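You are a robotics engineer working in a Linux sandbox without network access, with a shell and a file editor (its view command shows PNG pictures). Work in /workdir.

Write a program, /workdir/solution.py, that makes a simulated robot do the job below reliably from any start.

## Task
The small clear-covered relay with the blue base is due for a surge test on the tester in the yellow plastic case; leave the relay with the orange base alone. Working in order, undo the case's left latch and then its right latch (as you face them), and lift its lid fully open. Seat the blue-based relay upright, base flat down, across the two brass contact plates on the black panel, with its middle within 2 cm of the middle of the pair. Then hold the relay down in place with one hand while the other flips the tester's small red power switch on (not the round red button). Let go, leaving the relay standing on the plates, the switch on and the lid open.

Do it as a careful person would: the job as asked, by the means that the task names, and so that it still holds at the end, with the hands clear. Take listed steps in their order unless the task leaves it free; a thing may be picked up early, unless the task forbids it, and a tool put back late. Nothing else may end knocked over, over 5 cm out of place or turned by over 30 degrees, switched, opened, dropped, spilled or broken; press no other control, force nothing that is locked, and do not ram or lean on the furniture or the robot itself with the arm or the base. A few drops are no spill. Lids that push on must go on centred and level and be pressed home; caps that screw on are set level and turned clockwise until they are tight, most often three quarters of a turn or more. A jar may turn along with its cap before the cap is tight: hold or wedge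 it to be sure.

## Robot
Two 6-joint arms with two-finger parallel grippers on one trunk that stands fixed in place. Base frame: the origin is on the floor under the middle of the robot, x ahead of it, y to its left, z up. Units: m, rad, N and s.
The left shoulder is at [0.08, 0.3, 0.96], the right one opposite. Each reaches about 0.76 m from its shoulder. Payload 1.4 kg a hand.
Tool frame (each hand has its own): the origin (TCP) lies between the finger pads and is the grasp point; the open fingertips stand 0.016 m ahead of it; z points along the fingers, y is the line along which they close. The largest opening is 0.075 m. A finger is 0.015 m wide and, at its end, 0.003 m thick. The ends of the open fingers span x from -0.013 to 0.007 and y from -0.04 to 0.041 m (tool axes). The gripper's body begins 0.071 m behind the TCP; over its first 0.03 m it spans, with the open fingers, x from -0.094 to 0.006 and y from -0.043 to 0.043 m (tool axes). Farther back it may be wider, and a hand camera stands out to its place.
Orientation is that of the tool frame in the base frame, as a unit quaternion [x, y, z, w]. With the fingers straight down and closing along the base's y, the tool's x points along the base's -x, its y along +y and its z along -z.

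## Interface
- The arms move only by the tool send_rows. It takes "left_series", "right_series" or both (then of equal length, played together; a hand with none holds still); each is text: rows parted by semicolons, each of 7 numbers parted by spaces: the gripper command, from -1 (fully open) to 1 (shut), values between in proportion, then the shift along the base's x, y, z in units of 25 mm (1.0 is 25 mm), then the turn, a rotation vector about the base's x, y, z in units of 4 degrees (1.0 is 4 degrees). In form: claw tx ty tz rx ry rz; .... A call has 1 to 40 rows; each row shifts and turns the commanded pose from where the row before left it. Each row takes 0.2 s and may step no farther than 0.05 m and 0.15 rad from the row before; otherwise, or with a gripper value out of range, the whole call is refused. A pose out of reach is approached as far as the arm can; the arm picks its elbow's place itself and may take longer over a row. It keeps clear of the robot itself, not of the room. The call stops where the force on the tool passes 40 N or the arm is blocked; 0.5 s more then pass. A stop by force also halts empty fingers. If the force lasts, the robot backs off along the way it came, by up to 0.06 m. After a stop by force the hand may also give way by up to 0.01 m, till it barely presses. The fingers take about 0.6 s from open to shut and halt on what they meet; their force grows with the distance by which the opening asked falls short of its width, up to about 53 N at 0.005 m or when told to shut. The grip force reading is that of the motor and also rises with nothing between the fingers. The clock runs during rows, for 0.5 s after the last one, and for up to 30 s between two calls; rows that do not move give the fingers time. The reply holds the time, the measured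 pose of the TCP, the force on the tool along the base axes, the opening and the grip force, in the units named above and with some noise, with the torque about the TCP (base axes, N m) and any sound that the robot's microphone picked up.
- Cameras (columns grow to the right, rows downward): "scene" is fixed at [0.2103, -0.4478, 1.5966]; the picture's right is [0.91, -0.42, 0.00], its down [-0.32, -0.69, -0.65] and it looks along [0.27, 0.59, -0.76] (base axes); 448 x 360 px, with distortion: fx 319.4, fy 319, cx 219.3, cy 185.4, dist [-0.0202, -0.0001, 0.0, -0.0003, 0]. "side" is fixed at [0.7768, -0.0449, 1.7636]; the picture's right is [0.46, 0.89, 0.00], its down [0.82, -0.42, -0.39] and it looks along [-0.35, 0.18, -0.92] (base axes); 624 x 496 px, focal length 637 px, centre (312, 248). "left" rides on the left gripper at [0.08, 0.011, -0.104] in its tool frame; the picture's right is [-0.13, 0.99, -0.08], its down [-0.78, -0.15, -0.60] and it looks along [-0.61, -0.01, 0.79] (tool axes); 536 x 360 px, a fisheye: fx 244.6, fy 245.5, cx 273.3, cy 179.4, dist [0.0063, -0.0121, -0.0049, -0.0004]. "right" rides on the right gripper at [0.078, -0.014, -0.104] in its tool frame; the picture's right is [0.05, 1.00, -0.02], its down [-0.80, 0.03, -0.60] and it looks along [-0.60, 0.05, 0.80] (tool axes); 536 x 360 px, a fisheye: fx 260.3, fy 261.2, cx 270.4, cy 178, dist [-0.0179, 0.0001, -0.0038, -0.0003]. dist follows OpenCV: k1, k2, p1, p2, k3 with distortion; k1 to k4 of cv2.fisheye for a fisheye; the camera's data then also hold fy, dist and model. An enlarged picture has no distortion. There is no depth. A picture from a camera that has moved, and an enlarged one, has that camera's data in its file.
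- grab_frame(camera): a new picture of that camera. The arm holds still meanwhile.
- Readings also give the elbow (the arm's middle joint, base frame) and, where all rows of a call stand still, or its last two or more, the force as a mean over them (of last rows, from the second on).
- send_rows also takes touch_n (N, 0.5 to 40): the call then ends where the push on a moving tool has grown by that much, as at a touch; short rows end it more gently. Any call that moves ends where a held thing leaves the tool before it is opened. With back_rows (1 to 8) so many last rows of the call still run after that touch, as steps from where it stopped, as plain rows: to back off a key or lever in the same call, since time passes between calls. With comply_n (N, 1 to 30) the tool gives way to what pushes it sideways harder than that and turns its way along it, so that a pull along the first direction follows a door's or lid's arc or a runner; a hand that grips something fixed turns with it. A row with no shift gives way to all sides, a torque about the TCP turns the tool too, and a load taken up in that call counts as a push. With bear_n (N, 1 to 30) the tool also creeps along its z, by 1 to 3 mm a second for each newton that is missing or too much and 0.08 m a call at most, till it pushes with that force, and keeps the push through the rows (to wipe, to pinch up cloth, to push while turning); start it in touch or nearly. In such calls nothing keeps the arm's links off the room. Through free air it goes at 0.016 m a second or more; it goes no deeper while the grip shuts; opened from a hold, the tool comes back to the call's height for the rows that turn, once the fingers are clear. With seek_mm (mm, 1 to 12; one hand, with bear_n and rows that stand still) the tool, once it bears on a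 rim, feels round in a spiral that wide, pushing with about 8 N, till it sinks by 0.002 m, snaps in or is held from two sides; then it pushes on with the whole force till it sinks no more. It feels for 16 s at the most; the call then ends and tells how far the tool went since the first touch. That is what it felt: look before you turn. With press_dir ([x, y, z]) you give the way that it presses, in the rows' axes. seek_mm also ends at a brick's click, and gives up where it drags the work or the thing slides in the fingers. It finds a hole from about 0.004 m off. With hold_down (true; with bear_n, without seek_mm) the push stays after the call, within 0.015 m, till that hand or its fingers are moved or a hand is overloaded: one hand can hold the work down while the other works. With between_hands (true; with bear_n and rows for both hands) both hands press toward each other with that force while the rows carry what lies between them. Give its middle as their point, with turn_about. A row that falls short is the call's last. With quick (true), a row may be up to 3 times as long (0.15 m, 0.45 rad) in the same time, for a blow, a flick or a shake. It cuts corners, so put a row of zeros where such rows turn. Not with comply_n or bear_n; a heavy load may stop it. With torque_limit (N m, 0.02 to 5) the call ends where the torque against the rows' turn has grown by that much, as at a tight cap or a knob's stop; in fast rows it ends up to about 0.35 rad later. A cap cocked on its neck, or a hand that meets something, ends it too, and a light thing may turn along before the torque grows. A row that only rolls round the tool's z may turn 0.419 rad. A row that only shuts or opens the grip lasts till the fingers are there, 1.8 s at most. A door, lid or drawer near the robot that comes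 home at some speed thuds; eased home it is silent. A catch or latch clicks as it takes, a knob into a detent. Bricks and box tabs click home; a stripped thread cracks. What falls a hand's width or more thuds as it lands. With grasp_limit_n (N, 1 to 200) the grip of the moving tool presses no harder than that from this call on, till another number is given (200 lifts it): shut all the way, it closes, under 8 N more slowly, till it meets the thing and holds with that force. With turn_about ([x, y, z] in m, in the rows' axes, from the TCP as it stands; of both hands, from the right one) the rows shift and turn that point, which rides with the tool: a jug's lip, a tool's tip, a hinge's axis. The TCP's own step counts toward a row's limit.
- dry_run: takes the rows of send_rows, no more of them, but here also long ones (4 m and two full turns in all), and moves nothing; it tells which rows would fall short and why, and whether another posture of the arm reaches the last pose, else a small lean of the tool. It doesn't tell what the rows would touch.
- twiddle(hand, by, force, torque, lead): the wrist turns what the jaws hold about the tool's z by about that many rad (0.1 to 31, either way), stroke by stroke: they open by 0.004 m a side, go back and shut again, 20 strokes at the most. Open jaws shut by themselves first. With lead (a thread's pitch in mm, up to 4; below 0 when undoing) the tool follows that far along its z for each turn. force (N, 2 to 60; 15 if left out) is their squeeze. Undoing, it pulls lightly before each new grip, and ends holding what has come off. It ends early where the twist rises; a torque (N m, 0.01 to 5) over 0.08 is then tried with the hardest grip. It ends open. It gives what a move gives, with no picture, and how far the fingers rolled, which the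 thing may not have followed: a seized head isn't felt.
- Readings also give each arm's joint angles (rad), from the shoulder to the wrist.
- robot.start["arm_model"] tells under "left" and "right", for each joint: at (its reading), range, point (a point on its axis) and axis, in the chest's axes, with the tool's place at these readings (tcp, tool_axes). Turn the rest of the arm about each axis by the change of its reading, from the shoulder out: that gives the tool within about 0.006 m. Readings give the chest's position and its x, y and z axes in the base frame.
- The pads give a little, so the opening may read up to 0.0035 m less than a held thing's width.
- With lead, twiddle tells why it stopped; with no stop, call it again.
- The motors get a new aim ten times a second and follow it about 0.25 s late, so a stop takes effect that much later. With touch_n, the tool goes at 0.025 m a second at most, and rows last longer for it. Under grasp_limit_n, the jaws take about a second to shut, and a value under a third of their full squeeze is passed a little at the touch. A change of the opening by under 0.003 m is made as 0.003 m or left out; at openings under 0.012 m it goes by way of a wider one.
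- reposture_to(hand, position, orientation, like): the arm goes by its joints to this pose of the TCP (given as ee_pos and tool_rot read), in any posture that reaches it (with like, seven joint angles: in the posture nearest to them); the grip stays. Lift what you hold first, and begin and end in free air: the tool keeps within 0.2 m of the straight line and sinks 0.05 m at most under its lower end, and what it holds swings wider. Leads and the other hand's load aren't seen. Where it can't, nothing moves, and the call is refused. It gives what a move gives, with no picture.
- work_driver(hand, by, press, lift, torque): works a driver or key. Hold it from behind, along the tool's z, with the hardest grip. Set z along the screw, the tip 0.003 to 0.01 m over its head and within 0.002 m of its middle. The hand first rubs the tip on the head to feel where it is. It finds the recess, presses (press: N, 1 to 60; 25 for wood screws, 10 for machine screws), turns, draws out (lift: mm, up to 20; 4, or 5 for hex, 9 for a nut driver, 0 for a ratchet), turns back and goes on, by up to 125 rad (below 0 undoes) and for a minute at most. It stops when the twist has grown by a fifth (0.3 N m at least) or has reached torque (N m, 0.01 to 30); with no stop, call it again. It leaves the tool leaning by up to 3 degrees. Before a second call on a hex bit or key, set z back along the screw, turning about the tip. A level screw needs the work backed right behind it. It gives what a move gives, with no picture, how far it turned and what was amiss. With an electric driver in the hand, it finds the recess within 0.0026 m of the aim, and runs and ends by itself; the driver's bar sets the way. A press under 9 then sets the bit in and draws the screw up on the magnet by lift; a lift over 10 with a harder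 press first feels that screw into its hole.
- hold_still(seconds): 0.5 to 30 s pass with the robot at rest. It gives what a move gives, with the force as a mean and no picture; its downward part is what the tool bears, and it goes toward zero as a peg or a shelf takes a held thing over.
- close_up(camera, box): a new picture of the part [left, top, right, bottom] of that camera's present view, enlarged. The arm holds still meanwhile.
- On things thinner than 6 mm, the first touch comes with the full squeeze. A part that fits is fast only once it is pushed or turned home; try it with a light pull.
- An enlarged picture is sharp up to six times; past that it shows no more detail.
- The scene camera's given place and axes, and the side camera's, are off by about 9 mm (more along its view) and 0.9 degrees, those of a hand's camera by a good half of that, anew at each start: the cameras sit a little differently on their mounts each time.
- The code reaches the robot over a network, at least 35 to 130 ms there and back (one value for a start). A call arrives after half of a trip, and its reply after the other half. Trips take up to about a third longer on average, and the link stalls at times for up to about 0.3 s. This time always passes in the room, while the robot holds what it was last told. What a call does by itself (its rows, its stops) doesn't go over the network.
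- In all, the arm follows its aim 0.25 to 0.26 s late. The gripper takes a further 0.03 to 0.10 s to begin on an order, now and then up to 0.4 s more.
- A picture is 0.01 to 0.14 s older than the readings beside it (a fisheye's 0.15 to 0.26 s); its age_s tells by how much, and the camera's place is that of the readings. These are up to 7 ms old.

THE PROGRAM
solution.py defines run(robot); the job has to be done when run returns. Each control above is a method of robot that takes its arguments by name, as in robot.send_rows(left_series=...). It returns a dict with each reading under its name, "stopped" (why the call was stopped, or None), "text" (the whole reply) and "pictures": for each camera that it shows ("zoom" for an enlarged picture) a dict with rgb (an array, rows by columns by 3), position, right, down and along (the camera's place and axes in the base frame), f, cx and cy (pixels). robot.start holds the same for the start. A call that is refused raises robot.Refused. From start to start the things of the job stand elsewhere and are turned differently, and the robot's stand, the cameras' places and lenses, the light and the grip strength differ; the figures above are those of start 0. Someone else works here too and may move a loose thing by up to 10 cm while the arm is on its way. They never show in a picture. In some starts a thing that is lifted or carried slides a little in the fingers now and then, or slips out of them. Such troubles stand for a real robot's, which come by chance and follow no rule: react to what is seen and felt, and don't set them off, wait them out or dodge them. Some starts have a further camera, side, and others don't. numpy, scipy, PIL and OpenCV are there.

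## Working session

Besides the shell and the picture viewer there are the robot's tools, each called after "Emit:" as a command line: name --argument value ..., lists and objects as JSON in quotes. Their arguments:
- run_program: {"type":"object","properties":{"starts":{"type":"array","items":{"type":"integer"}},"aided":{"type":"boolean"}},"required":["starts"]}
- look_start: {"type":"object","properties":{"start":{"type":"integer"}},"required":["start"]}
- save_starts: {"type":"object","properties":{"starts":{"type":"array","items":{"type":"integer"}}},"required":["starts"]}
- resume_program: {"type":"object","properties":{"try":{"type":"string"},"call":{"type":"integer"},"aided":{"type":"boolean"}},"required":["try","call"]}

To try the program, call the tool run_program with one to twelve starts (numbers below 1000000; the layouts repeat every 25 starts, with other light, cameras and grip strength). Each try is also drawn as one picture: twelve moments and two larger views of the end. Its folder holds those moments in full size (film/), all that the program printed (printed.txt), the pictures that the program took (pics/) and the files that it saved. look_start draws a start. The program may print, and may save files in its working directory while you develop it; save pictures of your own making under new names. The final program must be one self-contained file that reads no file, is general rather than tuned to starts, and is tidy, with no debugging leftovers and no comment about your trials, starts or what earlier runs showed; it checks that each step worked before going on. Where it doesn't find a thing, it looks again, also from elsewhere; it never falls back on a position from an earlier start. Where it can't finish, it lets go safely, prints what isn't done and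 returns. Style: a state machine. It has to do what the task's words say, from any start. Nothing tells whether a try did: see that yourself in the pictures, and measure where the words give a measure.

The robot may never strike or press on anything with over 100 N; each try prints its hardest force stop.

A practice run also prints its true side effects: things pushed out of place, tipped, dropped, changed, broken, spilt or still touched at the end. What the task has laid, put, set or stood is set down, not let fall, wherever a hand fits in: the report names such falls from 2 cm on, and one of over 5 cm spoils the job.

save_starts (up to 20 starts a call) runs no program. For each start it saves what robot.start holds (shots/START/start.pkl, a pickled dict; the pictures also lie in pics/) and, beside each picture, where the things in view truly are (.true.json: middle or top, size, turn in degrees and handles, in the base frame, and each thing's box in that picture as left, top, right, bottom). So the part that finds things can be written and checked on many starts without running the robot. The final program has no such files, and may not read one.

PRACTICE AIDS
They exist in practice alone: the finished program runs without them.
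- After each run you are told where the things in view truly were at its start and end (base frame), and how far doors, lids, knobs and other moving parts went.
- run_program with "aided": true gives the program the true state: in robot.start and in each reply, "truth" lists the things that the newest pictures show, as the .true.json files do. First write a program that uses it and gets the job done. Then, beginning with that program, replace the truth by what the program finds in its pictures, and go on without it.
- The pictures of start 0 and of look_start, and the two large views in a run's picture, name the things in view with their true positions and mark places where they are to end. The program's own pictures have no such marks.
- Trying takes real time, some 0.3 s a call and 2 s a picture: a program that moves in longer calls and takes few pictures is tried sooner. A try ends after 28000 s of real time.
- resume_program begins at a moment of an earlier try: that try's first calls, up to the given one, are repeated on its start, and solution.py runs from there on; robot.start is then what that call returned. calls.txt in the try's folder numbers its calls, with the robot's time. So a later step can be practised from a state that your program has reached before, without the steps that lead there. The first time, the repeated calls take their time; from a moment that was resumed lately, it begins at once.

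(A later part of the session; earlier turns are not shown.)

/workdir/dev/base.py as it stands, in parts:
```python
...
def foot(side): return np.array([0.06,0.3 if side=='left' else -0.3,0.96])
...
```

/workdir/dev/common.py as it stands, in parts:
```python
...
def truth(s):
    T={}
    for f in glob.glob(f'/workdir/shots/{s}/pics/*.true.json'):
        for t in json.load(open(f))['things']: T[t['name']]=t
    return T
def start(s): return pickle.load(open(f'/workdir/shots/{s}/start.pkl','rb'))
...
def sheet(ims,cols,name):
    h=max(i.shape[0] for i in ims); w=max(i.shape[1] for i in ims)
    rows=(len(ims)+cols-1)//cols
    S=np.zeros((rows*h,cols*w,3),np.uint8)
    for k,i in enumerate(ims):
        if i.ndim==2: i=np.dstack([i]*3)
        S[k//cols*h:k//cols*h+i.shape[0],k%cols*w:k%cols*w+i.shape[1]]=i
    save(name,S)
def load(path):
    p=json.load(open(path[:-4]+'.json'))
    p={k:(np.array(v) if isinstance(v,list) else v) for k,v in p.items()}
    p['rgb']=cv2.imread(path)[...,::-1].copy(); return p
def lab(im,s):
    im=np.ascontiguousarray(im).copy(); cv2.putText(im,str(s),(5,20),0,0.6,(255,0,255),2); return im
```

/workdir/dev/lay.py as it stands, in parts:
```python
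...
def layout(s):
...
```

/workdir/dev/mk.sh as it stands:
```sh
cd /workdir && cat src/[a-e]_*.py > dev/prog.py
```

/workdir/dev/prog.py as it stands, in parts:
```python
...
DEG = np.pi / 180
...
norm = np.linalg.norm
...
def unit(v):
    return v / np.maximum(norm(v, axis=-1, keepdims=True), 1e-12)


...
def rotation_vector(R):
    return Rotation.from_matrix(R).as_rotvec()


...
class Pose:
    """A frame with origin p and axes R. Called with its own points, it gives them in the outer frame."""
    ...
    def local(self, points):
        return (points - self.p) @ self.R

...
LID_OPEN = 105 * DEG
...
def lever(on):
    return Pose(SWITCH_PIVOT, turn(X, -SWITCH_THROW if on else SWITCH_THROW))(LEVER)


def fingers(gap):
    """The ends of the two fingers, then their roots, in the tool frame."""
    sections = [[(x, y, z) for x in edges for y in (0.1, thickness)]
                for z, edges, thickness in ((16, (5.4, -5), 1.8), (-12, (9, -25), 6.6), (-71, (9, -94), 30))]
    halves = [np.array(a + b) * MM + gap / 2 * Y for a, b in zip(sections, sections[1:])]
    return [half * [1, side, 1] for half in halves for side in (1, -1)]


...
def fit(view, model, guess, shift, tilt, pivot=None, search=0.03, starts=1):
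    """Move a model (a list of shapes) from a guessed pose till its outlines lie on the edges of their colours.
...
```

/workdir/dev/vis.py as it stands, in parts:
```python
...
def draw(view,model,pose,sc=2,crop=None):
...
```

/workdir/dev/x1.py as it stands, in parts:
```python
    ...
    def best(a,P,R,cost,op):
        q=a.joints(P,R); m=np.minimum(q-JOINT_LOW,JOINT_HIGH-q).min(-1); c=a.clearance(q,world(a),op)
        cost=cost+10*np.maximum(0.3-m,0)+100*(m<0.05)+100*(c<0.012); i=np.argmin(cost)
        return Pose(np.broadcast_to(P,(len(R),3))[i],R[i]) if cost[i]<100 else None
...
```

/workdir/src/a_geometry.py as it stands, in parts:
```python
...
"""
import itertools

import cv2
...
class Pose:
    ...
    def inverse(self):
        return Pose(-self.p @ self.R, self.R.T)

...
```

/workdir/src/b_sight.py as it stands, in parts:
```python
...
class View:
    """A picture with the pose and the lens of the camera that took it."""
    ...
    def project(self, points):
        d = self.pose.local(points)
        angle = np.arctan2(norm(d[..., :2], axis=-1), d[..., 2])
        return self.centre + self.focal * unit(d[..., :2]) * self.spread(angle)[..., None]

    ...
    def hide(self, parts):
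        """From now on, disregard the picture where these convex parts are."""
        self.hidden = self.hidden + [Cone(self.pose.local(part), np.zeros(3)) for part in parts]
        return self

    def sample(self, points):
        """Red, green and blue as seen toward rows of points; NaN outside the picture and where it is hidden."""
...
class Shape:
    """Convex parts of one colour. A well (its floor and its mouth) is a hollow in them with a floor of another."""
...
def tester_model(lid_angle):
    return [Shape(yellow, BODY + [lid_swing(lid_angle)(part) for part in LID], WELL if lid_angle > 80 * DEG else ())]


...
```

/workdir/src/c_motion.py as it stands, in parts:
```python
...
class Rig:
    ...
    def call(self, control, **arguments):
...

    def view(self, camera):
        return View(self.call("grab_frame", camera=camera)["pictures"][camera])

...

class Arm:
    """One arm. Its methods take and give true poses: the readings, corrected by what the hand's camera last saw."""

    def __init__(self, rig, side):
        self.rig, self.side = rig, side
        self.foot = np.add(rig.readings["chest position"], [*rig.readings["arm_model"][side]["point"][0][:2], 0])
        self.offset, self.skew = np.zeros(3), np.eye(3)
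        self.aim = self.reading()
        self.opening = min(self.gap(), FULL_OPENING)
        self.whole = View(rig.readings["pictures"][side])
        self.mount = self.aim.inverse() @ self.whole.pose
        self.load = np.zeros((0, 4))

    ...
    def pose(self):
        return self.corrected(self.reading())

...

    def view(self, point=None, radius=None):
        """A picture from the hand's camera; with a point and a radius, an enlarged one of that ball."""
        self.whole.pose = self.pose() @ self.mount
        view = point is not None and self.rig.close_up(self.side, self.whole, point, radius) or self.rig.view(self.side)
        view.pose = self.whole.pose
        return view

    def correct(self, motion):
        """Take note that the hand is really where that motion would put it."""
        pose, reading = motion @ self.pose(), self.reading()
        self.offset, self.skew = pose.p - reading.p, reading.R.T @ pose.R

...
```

```bash
cd /workdir; cat dev/x1.py; cat dev/common.py; cat dev/lay.py; cat dev/vis.py; cat dev/last.sh; cat dev/sh.py
```

```text
import pickle
def true_case(T):
    a,b=np.array(T['surge counter tester left latch']['pivot']),np.array(T['surge counter tester right latch']['pivot']); hp=np.array(T['surge counter tester lid']['pivot'])
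    y=hp-(a+b)/2; y[2]=0; x=unit(unit(b-a)+np.cross(unit(y),Z)); y=np.cross(Z,x)
    return Pose(hp-0.113*y-0.1*Z,np.c_[x,y,Z])
def run(robot):
    rig=Rig(robot); arms=[Arm(rig,s) for s in('left','right')]; T={}; log=[]; fr=[]
    call=rig.call
    def c2(control,**kw):
        r=call(control,**kw)
        for t in r.get('truth',[]) or []: T[t['name']]=t
        return r
    rig.call=c2
    park={}
    for a in arms:
        b=a.posture()[0]; park[a]=Pose(a.foot+turn(Z,b)@[0.28,0,0.08],tool_axes(b,30*DEG))
        a.line(a.pose().shifted(0.05*Z),park[a],step=0.04)
    C,q=find_tester(rig.view('scene'))
    def world(a):
        o=[x for x in arms if x is not a][0]
        return [Box(C,(-2000,-2000,-100),(2000,2000,60)),Box(C,(-155,-155,0),(155,120,147)),Box(C,(210,-250,0),(700,400,300)),Balls(*o.spheres(o.posture(),o.opening))]
    def shot(a,tag):
        p=rig.call('grab_frame',camera=a.side)['pictures'][a.side]; n=robot._n
        log.append(dict(tag=tag,side=a.side,n=n,read=(a.reading().p,a.reading().R),q=a.posture(),gap=a.gap(),pic=p)); fr.append((a.side,a.posture(a.aim),a.posture())); return View(p)
    def best(a,P,R,cost,op):
        q=a.joints(P,R); m=np.minimum(q-JOINT_LOW,JOINT_HIGH-q).min(-1); c=a.clearance(q,world(a),op)
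        cost=cost+10*np.maximum(0.3-m,0)+100*(m<0.05)+100*(c<0.012); i=np.argmin(cost)
        return Pose(np.broadcast_to(P,(len(R),3))[i],R[i]) if cost[i]<100 else None
    back=bearing(C.R[:,1])
    for a in arms:
        mid=C(mm(0,0,130)); b=bearing(mid-a.foot)
        h,t,d=grid(range(-40,41,10),range(0,61,10),range(14,40,2)); d=d/DEG/100
        R=tool_axes(b+h,t); P=mid-(R@unit(-a.mount.p))*d[:,None]
        g=best(a,P,R,abs(h)+t+5*d,0.075)
        a.travel(g,world(a)); v=shot(a,'survey')
        for op in(0.075,0.04,0):
            a.grip(op); z=rig.call('close_up',camera=a.side,box=[int(x) for x in np.r_[v.project(a.pose()(mm(0,0,5)))-[30+op*1100,40],v.project(a.pose()(mm(0,0,5)))+[30+op*1100,40]]])['pictures']['zoom']
            log.append(dict(tag='tips',side=a.side,n=robot._n,read=(a.reading().p,a.reading().R),q=a.posture(),gap=a.gap(),pic=z))
        for name,x in LATCH_X.items():
            for roll in(-90,90):
                h,t=grid(range(-10,11,5),range(20,46,5)); R=tool_axes(back+h,t,roll*DEG)
                g=best(a,C(mm(x,-150,165))-R@TIP,R,abs(h)+abs(t-25*DEG),0)
                if g:
                    a.travel(g,world(a),0); shot(a,f'latch {name} {roll}')
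                    a.settle(g); print(a.side,name,roll,((a.pose().p-g.p)*1000).round(1),robot._n); shot(a,f'latch {name} {roll} s')
            h,t=grid(range(-10,11,5),range(50,66,5)); R=tool_axes(back+h,t)
            g=best(a,C(mm(x,-185,150)),R,abs(h)+abs(t-55*DEG),0.04)
            if g: a.travel(g,world(a),0.04); shot(a,f'lid {name}')
        a.travel(park[a],world(a))
    rig.view('side'); C=true_case(T)
    pickle.dump(dict(log=log,case=(C.p,C.R),fr=fr,T=T),open('log.pkl','wb'))
import json,glob,pickle,numpy as np,cv2
def truth(s):
    T={}
    for f in glob.glob(f'/workdir/shots/{s}/pics/*.true.json'):
        for t in json.load(open(f))['things']: T[t['name']]=t
    return T
def start(s): return pickle.load(open(f'/workdir/shots/{s}/start.pkl','rb'))
def save(name,rgb): cv2.imwrite(name,np.ascontiguousarray(rgb[...,::-1]))
def sheet(ims,cols,name):
    h=max(i.shape[0] for i in ims); w=max(i.shape[1] for i in ims)
    rows=(len(ims)+cols-1)//cols
    S=np.zeros((rows*h,cols*w,3),np.uint8)
    for k,i in enumerate(ims):
        if i.ndim==2: i=np.dstack([i]*3)
        S[k//cols*h:k//cols*h+i.shape[0],k%cols*w:k%cols*w+i.shape[1]]=i
    save(name,S)
def load(path):
    p=json.load(open(path[:-4]+'.json'))
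    p={k:(np.array(v) if isinstance(v,list) else v) for k,v in p.items()}
    p['rgb']=cv2.imread(path)[...,::-1].copy(); return p
def lab(im,s):
    im=np.ascontiguousarray(im).copy(); cv2.putText(im,str(s),(5,20),0,0.6,(255,0,255),2); return im
from common import *
from base import *
def layout(s):
    T=truth(s)
    if s+25<40: T={**truth(s+25),**T}
    hp=np.array(T['surge counter tester lid']['pivot']); c=T['surge counter tester']
    C=rotm(UP*np.radians(c['yaw']))
    if 'surge counter tester left latch' in T and 'surge counter tester right latch' in T:
        a,b=[np.array(T[f'surge counter tester {k} latch']['pivot']) for k in('left','right')]
        y=hp-(a+b)/2; y[2]=0; x=unit(unit(b-a)+np.cross(unit(y),UP)+0.7*C[:,0]); C=np.c_[x,np.cross(UP,x),UP]
    O=np.array(T['surge counter tester lid']['centre']); O[2]=(c['foot_top_z'][0]+hp[2]-0.1)/2
    return T,O,C
if __name__=='__main__':
  for s in range(25):
    T,O,C=layout(s); L=lambda n:(C.T@(np.array(T[n]['centre'])-O))[:2].round(3) if n in T else None
    d=lambda h,p:round(np.linalg.norm((O+C@np.array(p)-foot(h))[:2]),2)
    hb=T.get('deep black case left handle'); o=T.get('110 volt relay')
    rel=None
    if hb and o:
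        ax=np.array(hb['axis']); B=np.c_[np.cross(ax,UP),ax,UP]; rel=[(B.T@(np.array(x)-hb['pivot']))[:2].round(3).tolist() for x in(o['centre'],O,T['24 volt relay']['centre'],[0,0,0])],round(np.degrees(np.arctan2(*(B.T@C[:,0])[1::-1])))
    print(s,'blue',L('24 volt relay'),'or',L('110 volt relay'),'| sw',d('left',[-.1,-.04,0]),d('right',[-.1,-.04,0]),'pad',d('left',[.075,0,0]),d('right',[.075,0,0]),'|',rel)
  for s in (8,9,2):
    T=truth(s)
    for k in T:
        if 'black' in k and ('size' in T[k] or 'lid' in k): print(T[k])
from common import *
from prog import *
def undist(p):
    p=dict(p)
    if p.get('model')=='radial':
        K=np.array([[p['f'],0,p['cx']-.5],[0,p['fy'],p['cy']-.5],[0,0,1]]); p['rgb']=cv2.undistort(p['rgb'],K,np.array(p['dist'],float)); del p['model'],p['dist']
    return p
def draw(view,model,pose,sc=2,crop=None):
    im=view.rgb*min(2.5,255/np.percentile(view.rgb,97)) if crop else view.rgb
    im=cv2.resize(im.clip(0,255).astype(np.uint8),None,fx=sc,fy=sc,interpolation=cv2.INTER_CUBIC); allp=[]
    for sh,col in zip(model,[(0,255,255),(255,0,255),(0,255,0)]):
        P,N=sh.outline(pose.local(view.pose.p),5/sc/view.f); px=(view.project(pose(P))+.5)*sc-.5; allp.append(px)
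        for u in px: cv2.circle(im,(int(round(u[0])),int(round(u[1]))),1,col,-1)
    if crop:
        c=np.vstack(allp).mean(0); im=cv2.getRectSubPix(im,(crop,crop),(float(int(c[0])+.5),float(int(c[1])+.5)))
    if view.pose.R[2,1]>0.3: im=im[::-1,::-1]
    return im
# usage: last.sh cols scale n : sheet of the last n zooms of the last run
d=$(ls -d /workdir/runs/* | tail -1); f=($d/pics/*zoom.png); python3 /workdir/dev/sh.py $1 $2 ${f[@]: -$3}
import sys
from common import *
import os
up=lambda f:os.path.exists(f[:-4]+".json") and json.load(open(f[:-4]+".json"))["down"][2]>0.3
cols=int(sys.argv[1]); sc=float(sys.argv[2])
sheet([lab(cv2.resize(cv2.imread(f)[::(-1 if up(f) else 1),::(-1 if up(f) else 1),::-1],None,fx=sc,fy=sc,interpolation=cv2.INTER_AREA if sc<1 else cv2.INTER_CUBIC),f.split('runs/')[-1].replace('/pics','').replace('start','s')[:-4]) for f in sys.argv[3:]],cols,'/workdir/dev/v/s.png')
```

```bash
cd /workdir && cat dev/e5.py; echo ------; cat dev/e6.py
```

```text
def run(robot):
    b=Bot(robot); O,C=b.case(); W=lambda *p:O+C@np.array(p); hd=np.arctan2(C[1,1],C[0,1])
    for k in('left','right'): b.go(k,b.pose(k)[0]+[-0.04,0,0.1],tool_axes(0,0.6))
    for h,sx,roll in(('left',-0.099,1),('right',0.099,-1)):
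        home=b.pose(h)
        if not ok(ik(h,W(sx,-0.12,0.14),tool_axes(hd,np.radians(25),roll*np.pi/2))): roll=-roll
        R=tool_axes(hd,np.radians(25),roll*np.pi/2); print(roll)
        b.jgo(h,W(sx,-0.16,0.18),R,opening=0)
        t=-0.016*R[:,2]
        tip=lambda:print('      tip',(C.T@(b.pose(h)[0]-t-O)*1000).round(1))
        b.go(h,W(sx,-0.125,0.128)+t,R); tip()
        b.go(h,W(sx,-0.100,0.126)+t,R,step=0.004); tip()
        for k in range(2): b.go(h,*lean(h,b.pose(h)[0],R,C@[0,4,-12]),step=0.004); tip()
        b.grip(h,0.012); b.state(); tip()
        b.go(h,b.pose(h)[0],R,opening=0)
        P=[]
        for a in(20,40,60,80,100,120,140,155):
            R=tool_axes(hd,np.radians(25+20*a/155),roll*np.pi/2); r=np.interp(a,[20,60],[0.05,0.038]); a=np.radians(a)
            P.append((W(sx,-0.1226-r*np.sin(a),0.068+r*np.cos(a))-0.016*R[:,2]+0.012*R[:,0],R))
        b.path(h,P[:4],step=0.01); b.state()
        b.path(h,P[4:],step=0.01); b.state()
        b.path(h,[(b.pose(h)[0]+C@[0,-0.02,0.01],None),(W(sx,-0.19,0.18),None)]); b.state()
        b.jgo(h,*home)
    h='left'; sx=-0.099; R=tool_axes(hd,np.radians(60))
    b.jgo(h,W(sx,-0.17,0.13),R,opening=0.04); b.zoom(h,W(sx,-0.12,0.09),0.08)
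    b.go(h,W(sx,-0.128,0.114),R,step=0.01);b.go(h,W(sx,-0.128,0.114),R,step=0.01); b.zoom(h,W(sx,-0.12,0.1),0.06)
    b.grip(h,0)
    if b.r['left_opening']>0.02: return
    b.zoom(h,W(sx,-0.12,0.1),0.06)
    p0=b.pose(h)[0]; H=W(sx,0.113,0.1)
    for a0,a1 in((0,20),(20,45),(45,70),(70,90)):
        b.path(h,[(H+rotm(-C[:,0]*np.radians(a))@(p0-H),R) for a in np.linspace(a0,a1,7)[1:]]); b.state()
    b.zoom(h,b.pose(h)[0],0.06)
    b.grip(h,0.04); b.state()
    b.go(h,W(-0.15,-0.2,0.33),R); b.state()
    b.zoom('side',W(0,0,0.1),0.16); b.zoom('scene',W(0,0,0.1),0.2)
    for k,v in b.T.items():
        if 'black' not in k and 'latch' not in k: print(v, (C.T@(np.array(v['centre'])-b.case()[0])).round(4) if 'centre' in v else '')
------
def run(robot):
    b=Bot(robot); b.grab('side'); b.grab('scene'); O,C=b.case(); W=lambda *p:O+C@np.array(p); hd=np.arctan2(C[1,1],C[0,1]); h='left'
    print(O,hd)
    R=tool_axes(hd-0.3,np.radians(25))
    b.jgo(h,W(-0.05,-0.1,0.27),R,opening=0.075); b.zoom(h,W(0,0,0.1),0.22)
    R=tool_axes(hd,np.radians(45))
    b.jgo(h,W(-0.1,-0.08,0.15),R,opening=0); b.zoom(h,W(-0.1,-0.04,0.1),0.12); b.zoom(h,W(-0.1,-0.04,0.1),0.04)
    b.jgo('right',W(0.05,-0.1,0.16),tool_axes(hd+1.0,np.radians(45))); b.zoom('right',W(-0.08,-0.04,0.1),0.06)
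    b.go(h,W(-0.1,-0.078,0.109),R); b.zoom('right',W(-0.08,-0.04,0.1),0.06)
    for y in np.arange(-0.07,-0.02,0.004):
        b.go(h,W(-0.1,y,0.109),R,rest=2); b.state()
        if b.T['power switch']['now']>10: break
    b.zoom('right',W(-0.08,-0.04,0.1),0.06)
    b.go(h,W(-0.1,-0.08,0.15),R); b.zoom(h,W(-0.1,-0.04,0.1),0.12); b.zoom('right',W(-0.08,-0.04,0.1),0.06); b.state()
```

View /workdir/start0/pics/000_scene.png

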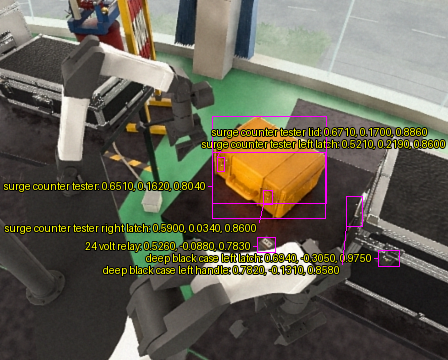

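```bash
cd /workdir/dev && python3 - <<'E'
from lay import *
for s in range(25):
    T,O,C=layout(s); L=lambda n:(C.T@(np.array(T[n]['centre'])-O))[:2].round(3) if n in T else None
    d=lambda h,p:round(np.linalg.norm((O+C@np.array(p)-foot(h))[:2]),2)
    f=lambda h:(C.T@(foot(h)-O))[:2].round(2)
    print(s,'O',O.round(2),'yaw',round(np.degrees(np.arctan2(C[1,0],C[0,0]))),'blue',L('24 volt relay'),'or',L('110 volt relay'),'feet',f('left'),f('right'),'| sw',d('left',[-.1,-.04,0]),d('right',[-.1,-.04,0]),'pad',d('left',[.075,0,0]),d('right',[.075,0,0]))
E
ls ../runs/016_start22/pics | head -30; python3 sh.py 3 0.6 ../runs/016_start22/pics/*zoom.png
```

```text
0 O [0.67 0.17 0.75] yaw -70 blue [ 0.191 -0.226] or [ 0.286 -0.14 ] feet [-0.33 -0.53] [ 0.23 -0.74] | sw 0.54 0.77 pad 0.67 0.75
1 O [0.66 0.02 0.75] yaw -53 blue [-0.114 -0.249] or [ 0.161 -0.238] feet [-0.58 -0.32] [-0.11 -0.68] | sw 0.56 0.64 pad 0.73 0.7
2 O [0.65 0.07 0.74] yaw -52 blue [-0.036 -0.284] or [ 0.153 -0.282] feet [-0.54 -0.32] [-0.07 -0.69] | sw 0.52 0.65 pad 0.69 0.7
3 O [ 0.62 -0.4   0.76] yaw -110 blue [ 0.028 -0.249] or [ 0.235 -0.184] feet [-0.46 -0.77] [ 0.11 -0.56] | sw 0.81 0.56 pad 0.94 0.56
4 O [ 0.59 -0.4   0.76] yaw -112 blue [ 0.133 -0.335] or [ 0.252 -0.185] feet [-0.45 -0.75] [ 0.1  -0.53] | sw 0.8 0.53 pad 0.92 0.53
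5 O [0.67 0.13 0.76] yaw -59 blue [ 0.181 -0.286] or [ 0.213 -0.198] feet [-0.46 -0.43] [ 0.05 -0.74] | sw 0.53 0.72 pad 0.69 0.74
6 O [0.43 0.61 0.76] yaw 4 blue [ 0.042 -0.332] or None feet [-0.39 -0.29] [-0.43 -0.88] | sw 0.38 0.91 pad 0.55 1.02
7 O [ 0.58 -0.45  0.76] yaw -113 blue [ 0.216 -0.214] or [ 0.252 -0.149] feet [-0.49 -0.77] [ 0.06 -0.54] | sw 0.83 0.52 pad 0.96 0.54
8 O [0.6  0.11 0.75] yaw -55 blue [ 0.014 -0.257] or [ 0.213 -0.233] feet [-0.47 -0.34] [ 0.03 -0.68] | sw 0.47 0.65 pad 0.64 0.68
9 O [0.6  0.01 0.75] yaw -53 blue [ 0.028 -0.223] or [ 0.15  -0.236] feet [-0.55 -0.26] [-0.07 -0.62] | sw 0.51 0.58 pad 0.68 0.64
10 O [0.65 0.01 0.74] yaw -60 blue [ 0.075 -0.195] or [ 0.206 -0.207] feet [-0.55 -0.37] [-0.03 -0.67] | sw 0.55 0.63 pad 0.72 0.68
11 O [ 0.57 -0.4   0.76] yaw -100 blue [ 0.151 -0.216] or [ 0.238 -0.201] feet [-0.6  -0.62] [-0.01 -0.52] | sw 0.76 0.48 pad 0.91 0.52
12 O [0.61 0.14 0.76] yaw -47 blue [ 0.108 -0.251] or [ 0.182 -0.232] feet [-0.5 -0.3] [-0.06 -0.7 ] | sw 0.47 0.67 pad 0.64 0.72
13 O [0.65 0.02 0.74] yaw -63 blue [ 0.194 -0.292] or [ 0.242 -0.209] feet [-0.51 -0.41] [ 0.02 -0.68] | sw 0.55 0.65 pad 0.72 0.68
14 O [ 0.62 -0.39  0.74] yaw -118 blue [ 0.186 -0.184] or [ 0.244 -0.135] feet [-0.35 -0.81] [ 0.18 -0.53] | sw 0.81 0.57 pad 0.92 0.54
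15 O [0.62 0.03 0.74] yaw -81 blue [-0.006 -0.259] or [ 0.262 -0.126] feet [-0.35 -0.52] [ 0.24 -0.61] | sw 0.54 0.66 pad 0.67 0.63
16 O [0.64 0.06 0.75] yaw -75 blue [ 0.11  -0.254] or [ 0.264 -0.17 ] feet [-0.38 -0.5 ] [ 0.2  -0.65] | sw 0.53 0.68 pad 0.67 0.66
17 O [ 0.6  -0.03  0.75] yaw -53 blue [ 0.077 -0.26 ] or [ 0.186 -0.262] feet [-0.59 -0.24] [-0.11 -0.6 ] | sw 0.53 0.56 pad 0.71 0.62
18 O [0.68 0.1  0.76] yaw -53 blue [ 0.082 -0.237] or [ 0.205 -0.234] feet [-0.53 -0.37] [-0.05 -0.73] | sw 0.54 0.69 pad 0.71 0.74
19 O [0.68 0.11 0.74] yaw -60 blue [ 0.105 -0.323] or [ 0.23  -0.213] feet [-0.48 -0.44] [ 0.04 -0.74] | sw 0.55 0.72 pad 0.71 0.74
20 O [ 0.57 -0.4   0.75] yaw -111 blue [ 0.077 -0.272] or [ 0.265 -0.184] feet [-0.47 -0.73] [ 0.09 -0.51] | sw 0.78 0.51 pad 0.91 0.51
21 O [ 0.55 -0.5   0.75] yaw -107 blue [ 0.123 -0.217] or [ 0.188 -0.222] feet [-0.62 -0.7 ] [-0.04 -0.53] | sw 0.84 0.49 pad 0.99 0.54
22 O [0.59 0.11 0.74] yaw -69 blue [ 0.019 -0.215] or [ 0.22  -0.168] feet [-0.37 -0.42] [ 0.19 -0.64] | sw 0.47 0.67 pad 0.61 0.65
23 O [0.61 0.14 0.75] yaw -44 blue [ 0.021 -0.29 ] or [ 0.126 -0.261] feet [-0.51 -0.27] [-0.09 -0.7 ] | sw 0.46 0.66 pad 0.64 0.72
24 O [0.63 0.11 0.75] yaw -55 blue [-0.019 -0.253] or [ 0.182 -0.217] feet [-0.48 -0.35] [ 0.01 -0.7 ] | sw 0.49 0.67 pad 0.66 0.7
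068_side.json
068_side.png
069_scene.json
069_scene.png
071_left.json
071_left.png
072_zoom.json
072_zoom.png
075_left.json
075_left.png
076_zoom.json
076_zoom.png
077_left.json
077_left.png
078_zoom.json
078_zoom.png
080_right.json
080_right.png
081_zoom.json
081_zoom.png
084_right.json
084_right.png
085_zoom.json
085_zoom.png
087_side.json
087_side.png
089_side.json
089_side.png
091_side.json
091_side.png
```

View /workdir/dev/v/s.png

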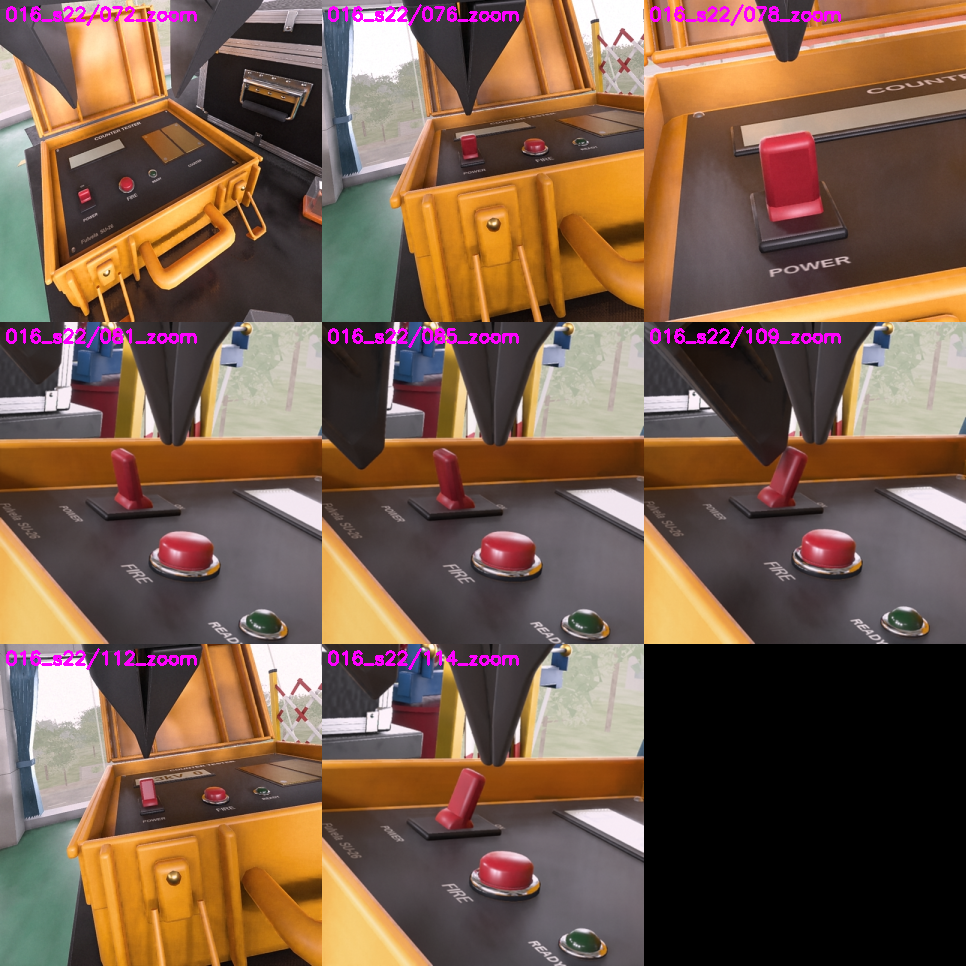

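```bash
cd /workdir/dev && python3 - <<'E'
from lay import *
T=truth(22)
for k,v in T.items(): print({a:b for a,b in v.items() if a!='box'})
print(set(tuple(truth(s)['24 volt relay']['size']) for s in range(40) if '24 volt relay' in truth(s)))
print(set(tuple(truth(s)['surge counter tester']['size']) for s in range(40)))
for s in range(25):
    T,O,C=layout(s)
    hb=T.get('deep black case left handle'); la=T.get('deep black case left latch')
    if hb:
        ax=C.T@np.array(hb['axis']); 
        print(s,'handle',(C.T@(np.array(hb['pivot'])-O)).round(3),'axis',round(np.degrees(np.arctan2(ax[1],ax[0]))), 'latch',(C.T@(np.array(la['pivot'])-O)).round(3) if la else None, 'blue yaw',round(T['24 volt relay']['yaw']-np.degrees(np.arctan2(C[1,0],C[0,0]))))
E
```

```text
{'name': 'surge counter tester left latch', 'centre': [0.438, 0.161, 0.851], 'handles': [[0.432, 0.159, 0.862]], 'moves': 'turns', 'axis': [0.37, -0.93, 0.0], 'pivot': [0.439, 0.162, 0.812], 'now': 0.0, 'shut_open': [0.0, 168.0]}
{'name': 'surge counter tester right latch', 'centre': [0.51, -0.023, 0.851], 'handles': [[0.504, -0.025, 0.862]], 'moves': 'turns', 'axis': [0.37, -0.93, 0.0], 'pivot': [0.512, -0.022, 0.812], 'now': 0.0, 'shut_open': [0.0, 168.0]}
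{'name': 'surge counter tester lid', 'centre': [0.589, 0.114, 0.876], 'handles': [[0.487, 0.074, 0.867]], 'moves': 'turns', 'axis': [-0.37, 0.93, 0.0], 'pivot': [0.694, 0.156, 0.845], 'now': -0.0, 'shut_open': [0.0, 105.0]}
{'name': '24 volt relay', 'centre': [0.396, 0.018, 0.773], 'size': [0.036, 0.036, 0.058], 'yaw': 81.0, 'tilt': 0, 'foot_top_z': [0.744, 0.802]}
{'name': '110 volt relay', 'centre': [0.513, -0.152, 0.773], 'size': [0.036, 0.036, 0.058], 'yaw': -135.0, 'tilt': 0, 'foot_top_z': [0.744, 0.802]}
{'name': 'surge counter tester', 'centre': [0.568, 0.106, 0.794], 'size': [0.3, 0.264, 0.1], 'yaw': -69.0, 'tilt': 0, 'foot_top_z': [0.744, 0.844], 'handles': [[0.453, 0.061, 0.806]]}
{'name': 'deep black case left handle', 'centre': [0.656, -0.152, 0.849], 'handles': [[0.656, -0.152, 0.845]], 'moves': 'turns', 'axis': [0.87, 0.49, 0.0], 'pivot': [0.657, -0.155, 0.895], 'now': -0.0, 'shut_open': [0.0, 90.0]}
{(0.036, 0.036, 0.058)}
{(0.3, 0.264, 0.1)}
0 handle [ 0.324 -0.     0.15 ] axis 106 latch [ 0.453 -0.143  0.183] blue yaw 0
1 handle [ 0.253 -0.127  0.151] axis 81 latch [ 0.311 -0.311  0.183] blue yaw 20
2 handle [ 0.257 -0.181  0.15 ] axis 74 latch [ 0.294 -0.37   0.183] blue yaw -63
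3 handle [ 0.3   -0.055  0.151] axis 94 latch [ 0.398 -0.22   0.182] blue yaw 10
4 handle [ 0.312 -0.053  0.15 ] axis 96 latch [ 0.417 -0.215  0.183] blue yaw 284
5 handle [ 0.285 -0.072  0.15 ] axis 91 latch [ 0.373 -0.243  0.183] blue yaw 157
7 handle [ 0.303 -0.013  0.151] axis 101 latch [ 0.418 -0.168  0.182] blue yaw 57
8 handle [ 0.294 -0.113  0.151] axis 87 latch [ 0.371 -0.29   0.183] blue yaw -35
9 handle [ 0.247 -0.129  0.15 ] axis 78 latch [ 0.296 -0.315  0.183] blue yaw -18
10 handle [ 0.284 -0.086  0.15 ] axis 88 latch [ 0.364 -0.26   0.183] blue yaw 9
11 handle [ 0.312 -0.076  0.151] axis 90 latch [ 0.397 -0.249  0.182] blue yaw 81
12 handle [ 0.28  -0.123  0.151] axis 79 latch [ 0.329 -0.31   0.182] blue yaw -47
13 handle [ 0.311 -0.083  0.151] axis 92 latch [ 0.403 -0.252  0.183] blue yaw -116
14 handle [0.275 0.006 0.15 ] axis 108 latch None blue yaw 279
15 handle [0.293 0.015 0.15 ] axis 108 latch [ 0.429 -0.121  0.183] blue yaw -62
16 handle [ 0.307 -0.032  0.15 ] axis 103 latch [ 0.431 -0.18   0.183] blue yaw 72
17 handle [ 0.288 -0.158  0.151] axis 76 latch [ 0.33  -0.346  0.183] blue yaw 70
18 handle [ 0.297 -0.122  0.15 ] axis 81 latch [ 0.357 -0.304  0.183] blue yaw -37
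19 handle [ 0.305 -0.089  0.15 ] axis 89 latch [ 0.39  -0.262  0.183] blue yaw 67
20 handle [ 0.317 -0.049  0.15 ] axis 100 latch None blue yaw 175
21 handle [ 0.269 -0.103  0.15 ] axis 86 latch [ 0.344 -0.28   0.183] blue yaw 115
22 handle [ 0.275 -0.035  0.151] axis 98 latch None blue yaw 150
23 handle [ 0.235 -0.165  0.15 ] axis 72 latch None blue yaw 149
24 handle [ 0.26  -0.095  0.151] axis 88 latch [ 0.341 -0.27   0.183] blue yaw 57
```

```bash
cd /workdir && python3 - <<'E'
import re
p='src/c_motion.py'; s=open(p).read()
old=s[s.index('    def view(self, camera):\n'):s.index('class Arm:')]
new='''
class Camera:
    """One of the robot's cameras. Its views get the pose that it is believed to have."""

    def __init__(self, rig, name):
        self.rig, self.name, self.whole = rig, name, View(rig.robot.start["pictures"][name])

    def view(self, point=None, radius=None):
        """A new view; with a point and a radius, an enlarged one of that ball if it is in sight."""
        picture = None
        if point is not None:
            half = self.whole.f * np.arctan(radius / norm(point - self.whole.pose.p))
            low, high = np.clip(self.whole.project(point) + [[-half], [half]], 0, self.whole.size).astype(int)
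            if (high - low).min() > max(half / 2, 12):
                reply = self.rig.call("close_up", camera=self.name, box=low.tolist() + high.tolist())
                picture = reply["pictures"]["zoom"]
        view = View(picture or self.rig.call("grab_frame", camera=self.name)["pictures"][self.name])
        view.pose = self.whole.pose
        return view


'''
s=s.replace(old,new)
s=s.replace('''        self.whole = View(rig.readings["pictures"][side])
        self.mount = self.aim.inverse() @ self.whole.pose
''','''        self.camera = Camera(rig, side)
        self.mount = self.aim.inverse() @ self.camera.whole.pose
''')
old=s[s.index('''    def view(self, point=None, radius=None):
        """A picture from the hand'''):s.index('    def correct(self, motion):')]
new='''    def view(self, point=None, radius=None):
        self.camera.whole.pose = self.pose() @ self.mount
        return self.camera.view(point, radius)

'''
s=s.replace(old,new)
open(p,'w').write(s)
p='src/a_geometry.py'; s=open(p).read()
s=s.replace('import itertools\n','import collections\nimport enum\nimport itertools\n')
open(p,'w').write(s)
E
cat dev/t7.py; sh dev/mk.sh; ls runs/016_start22/ runs/016_start22/pics | tr '\n' ' ' | cut -c1-1500
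```

```text
from vis import *
from lay import layout
import time
ims=[];t=time.time()
def test(v,C,T,name):
    v.hide([C(p) for p in (BODY[0],LID[0],np.vstack(HANDLE_KNOTS))]); line=name
    for col,k,ways in((blue,'24 volt relay',resting_axes()),(orange,'110 volt relay',resting_axes()[:3])):
        if k not in T: continue
        R=Pose(T[k]['centre'],turn(Z,T[k]['yaw']*DEG)); vis=np.isfinite(v.sample(R(block((-18,-18,-29),(18,18,29)))[None])).mean()
        F,q=find_relay(v,col,C,0,lambda p:abs(p[0])<0.45 and -0.5<p[1]<0.1,ways)
        if F is not None:
            e=norm(F.p-R.p)*1000; good=e<20 and F.R[2,2]>.9 and abs((rotation_vector(F.R@R.R.T)[2]/DEG+45)%90-45)<12
            S.setdefault((k[:2],v.fisheye,good),[]).append(int(q*100))
            if not good and q>0.33 or good and q<0.3 and vis>0.9: ims.append(lab(draw(v,relay_model(col),F,sc=min(8,1500*norm(F.p-v.pose.p)/v.f),crop=230),name+' %s %.2f'%(k[:2],q)))
S={}
for d in sorted(glob.glob('../runs/01[78]_*')):
    L=pickle.load(open(f'{d}/log.pkl','rb')); C=Pose(*L['case'])
    for e in L['log']:
        if e['tag']=='tips' or e['tag'].endswith(' s'): continue
        v=View(e['pic']); rd=Pose(*e['read']); v.hide([rd(f) for f in fingers(e['gap'])])
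        P,q=fit(v,tester_model(0),C,0.02,0.05,pivot=rd.p,search=0.1,starts=3); v.pose=C@P.inverse()@v.pose
        if q>0.75: test(v,C,L['T'],d[-2:]+e['side'][0]+e['tag'][:2])
print()
for s in range(25):
    T,O,C=layout(s); C=Pose(O,C)
    for cam in('scene','side'):
        v=View(start(s)['pictures'][cam]); P,q=fit(v,tester_model(0),C,0.03,0.02*Z,search=0.05); v.pose=C@P.inverse()@v.pose; test(v,C,T,f'{s}{cam[:2]}')
print(time.time()-t); sheet(ims,8,'v/s.png')

for k in sorted(S): print(k,sorted(S[k]))
runs/016_start22/: calls.txt film film.png pics printed.txt solution.py  runs/016_start22/pics: 068_side.json 068_side.png 069_scene.json 069_scene.png 071_left.json 071_left.png 072_zoom.json 072_zoom.png 075_left.json 075_left.png 076_zoom.json 076_zoom.png 077_left.json 077_left.png 078_zoom.json 078_zoom.png 080_right.json 080_right.png 081_zoom.json 081_zoom.png 084_right.json 084_right.png 085_zoom.json 085_zoom.png 087_side.json 087_side.png 089_side.json 089_side.png 091_side.json 091_side.png 094_side.json 094_side.png 096_side.json 096_side.png 098_side.json 098_side.png 100_side.json 100_side.png 103_side.json 103_side.png 105_side.json 105_side.png 107_side.json 107_side.png 108_right.json 108_right.png 109_zoom.json 109_zoom.png 111_left.json 111_left.png 112_zoom.json 112_zoom.png 113_right.json 113_right.png 114_zoom.json 114_zoom.png 115_side.json 115_side.png 
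```

```bash
cd /workdir/dev && cat > t8.py <<'E'
from vis import *
from lay import layout
import time
T,O,C=layout(22); C=Pose(O,C); ims=[]
d='../runs/016_start22/pics/'
for f in ['068_side','069_scene','071_left','075_left','080_right','113_right']:
    p=load(d+f+'.png'); v=View(p); t=time.time()
    if v.fisheye:
        side=f[4:]; st=start(22); a=Pose(st[side+'_ee_pos'],Rotation.from_quat(st[side+'_tool_rot']).as_matrix()); mount=a.inverse()@View(st['pictures'][side]).pose
        tool=v.pose@mount.inverse(); v.hide([tool(x) for x in fingers(0.075 if f[:3]=='071' else 0)])
        P,q=fit(v,tester_model(LID_OPEN),C,0.02,0.05,pivot=tool.p,search=0.1,starts=6)
    else: P,q=fit(v,tester_model(LID_OPEN),C,0.03,0.05*Z,search=0.05,starts=3)
    print(f,round(q,2),((P.p-C.p)*1000).round(),(rotation_vector(P.R@C.R.T)/DEG).round(1),round(time.time()-t,1),[round(fit(v,tester_model(a*DEG),P,0.002,0.005,search=0.01)[1],2) for a in (95,100,103,105,107)])
    if v.fisheye:
        for on in (0,1):
            Q,s=fit(v,[Shape(red,[lever(on)])],P,0.002,0,search=0.03); print('   lever',on,round(s,2),(P.local(Q.p)*1000).round(1))
    ims.append(lab(draw(v,tester_model(LID_OPEN)+[Shape(red,[lever(f[:3]=='113')])],P,sc=1.2),f))
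sheet(ims,2,'v/s.png')
E
python3 t8.py
```

```text
068_side 0.61 [ -2. -15. -10.] [ 0.   0.  -0.1] 0.3 [np.float64(0.52), np.float64(0.51), np.float64(0.6), np.float64(0.62), np.float64(0.65)]
069_scene 0.73 [-0.  1. -1.] [ 0.   0.  -0.3] 0.3 [np.float64(0.6), np.float64(0.64), np.float64(0.7), np.float64(0.73), np.float64(0.74)]
071_left 0.63 [-6.  5. -1.] [-1.3  1.6  2.7] 1.2 [np.float64(0.57), np.float64(0.58), np.float64(0.62), np.float64(0.61), np.float64(0.63)]
   lever 0 0.77 [-0.4 -3.3 -2.3]
   lever 1 0.66 [-0.5 -5.1 -3.6]
075_left 0.66 [ 1.  2. -1.] [-2.   0.2  2.3] 1.1 [np.float64(0.63), np.float64(0.66), np.float64(0.69), np.float64(0.66), np.float64(0.66)]
   lever 0 0.82 [ 0.  -0.5  3.3]
   lever 1 0.66 [ 0.5 -1.4  0.3]
080_right 0.79 [ 0.  7. -3.] [-0.  -0.9  2.1] 1.2 [np.float64(0.73), np.float64(0.74), np.float64(0.74), np.float64(0.79), np.float64(0.79)]
   lever 0 0.53 [ 0.8  0.8 -0.7]
   lever 1 0.43 [-1.7 -3.8 -1. ]
113_right 0.78 [-0.  6. -4.] [-0.1 -0.7  2. ] 1.2 [np.float64(0.73), np.float64(0.73), np.float64(0.75), np.float64(0.79), np.float64(0.8)]
   lever 0 0.26 [2.3 4.5 0.1]
   lever 1 0.5 [-0.4 -2.1 -2.1]
```

View /workdir/dev/v/s.png

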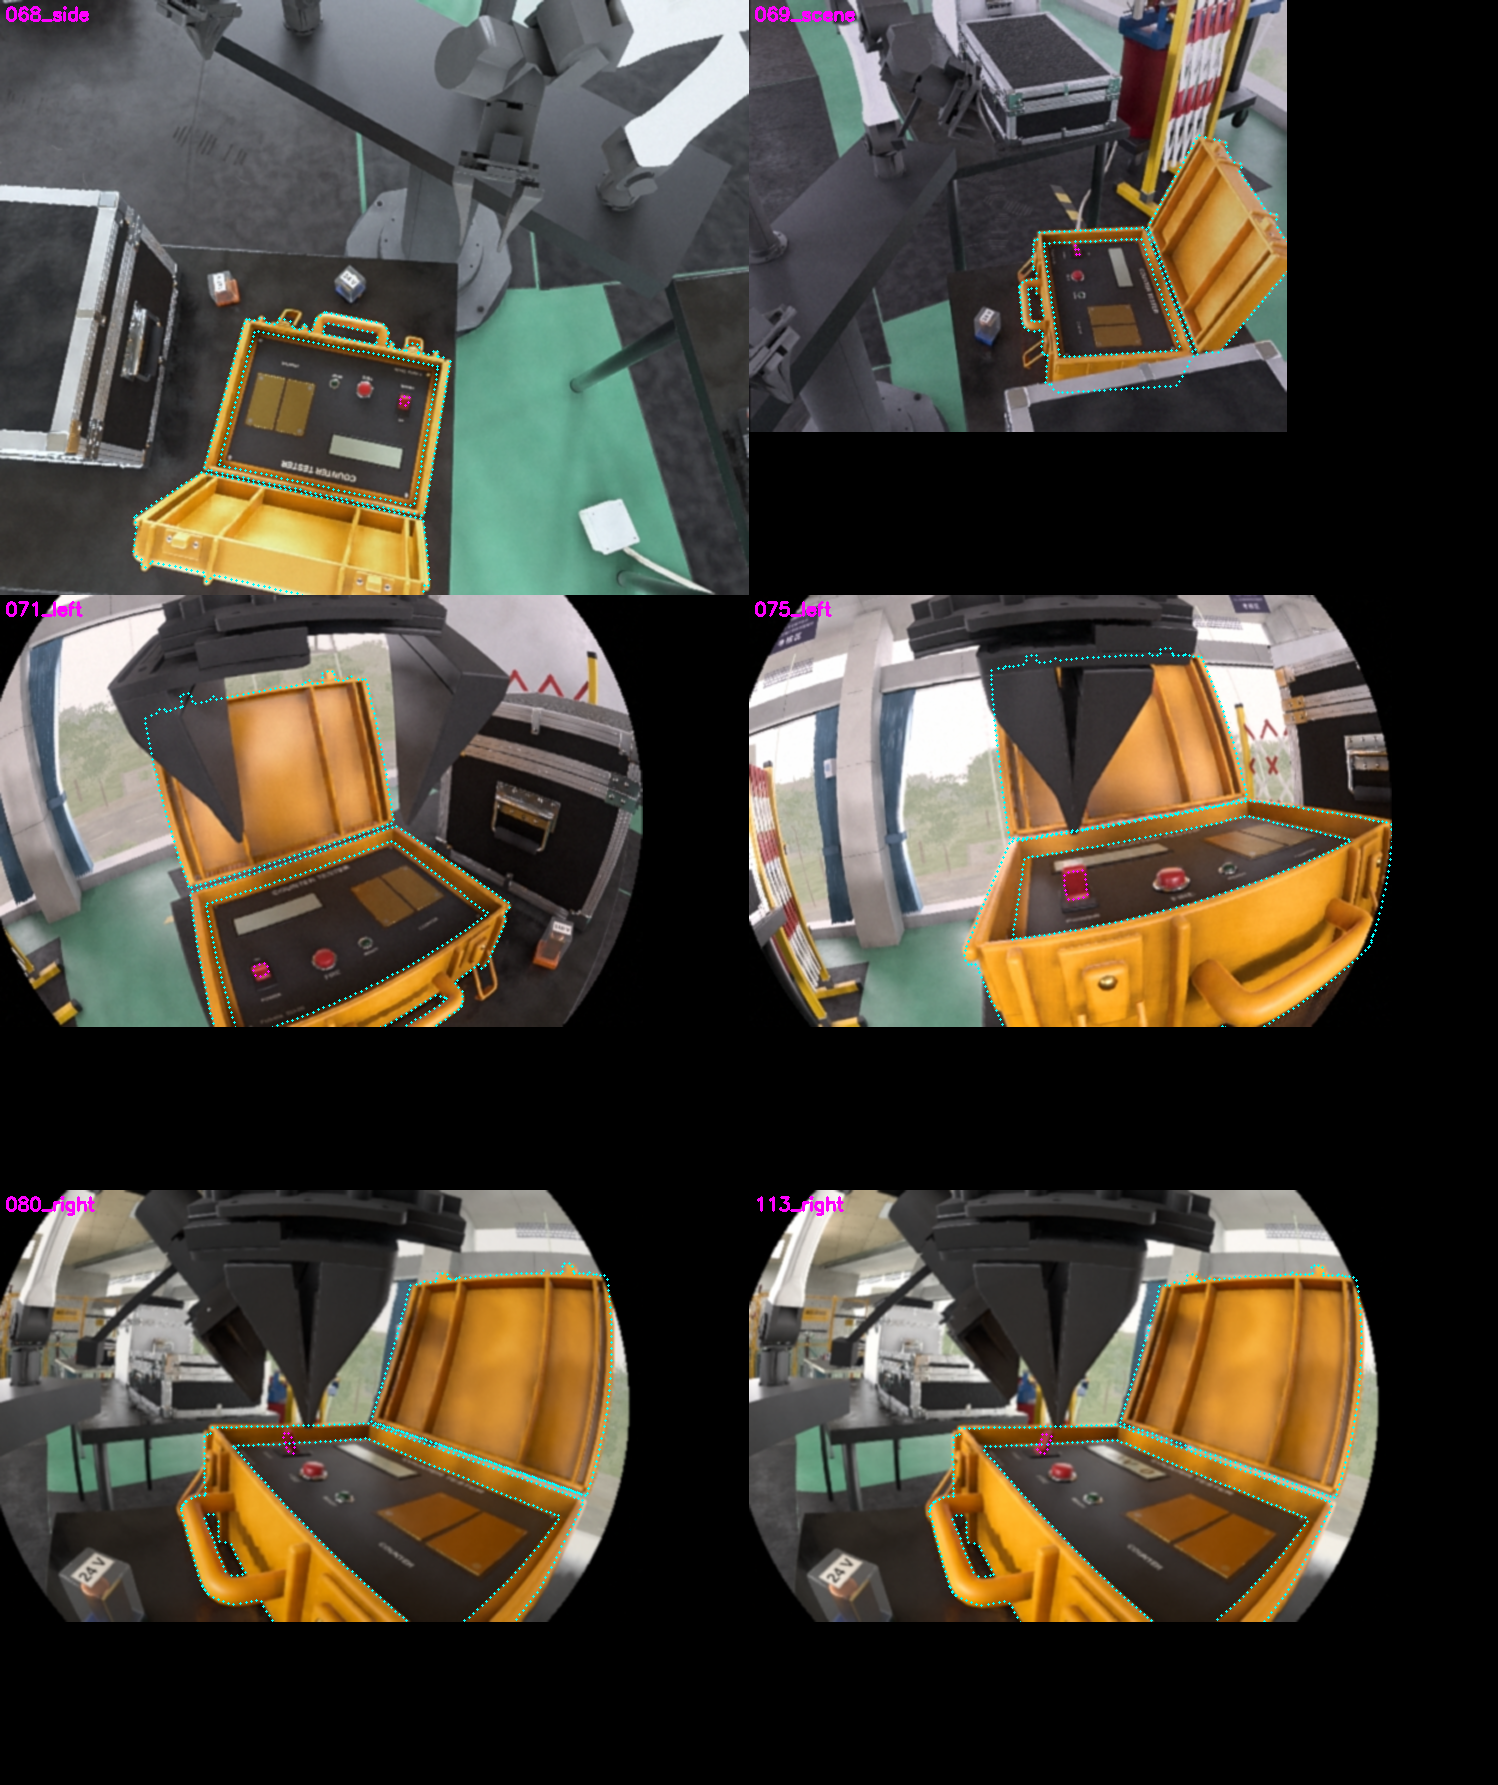

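```bash
cd /workdir/dev && cat > t9.py <<'E'
from vis import *
from lay import layout
ims=[]
for s in range(25):
    T,O,C=layout(s); C=Pose(O,C); best=None
    xs,ys=np.meshgrid(np.arange(-0.35,0.40,0.003),np.arange(0.15,-0.5,-0.003)); P=C(np.dstack([xs,ys,0*xs]))
    for ss in (s,s+25):
      if ss<40:
        for cam in('side','scene'):
            v=View(start(ss)['pictures'][cam]); F,q=fit(v,tester_model(0),C,0.03,0.02*Z,search=0.05); v.pose=C@F.inverse()@v.pose
            im=np.moveaxis(v.sample(P),0,-1); sc=np.isfinite(im).mean()*abs(unit(v.pose.p-O)[2])**2
            if best is None or sc>best[0]: best=sc,im
    im=(255*(np.nan_to_num(best[1])/255)**0.5).astype(np.uint8).copy()
    for y in(-0.2,-0.3,-0.4):
        for x in np.arange(-0.3,0.31,0.1): cv2.circle(im,(int((x+.35)/.003),int((.15-y)/.003)),1,(255,0,0),-1)
    ims.append(lab(im,s))
sheet(ims,6,'v/s.png')
E
python3 t9.py
```

```text
(no output)
```

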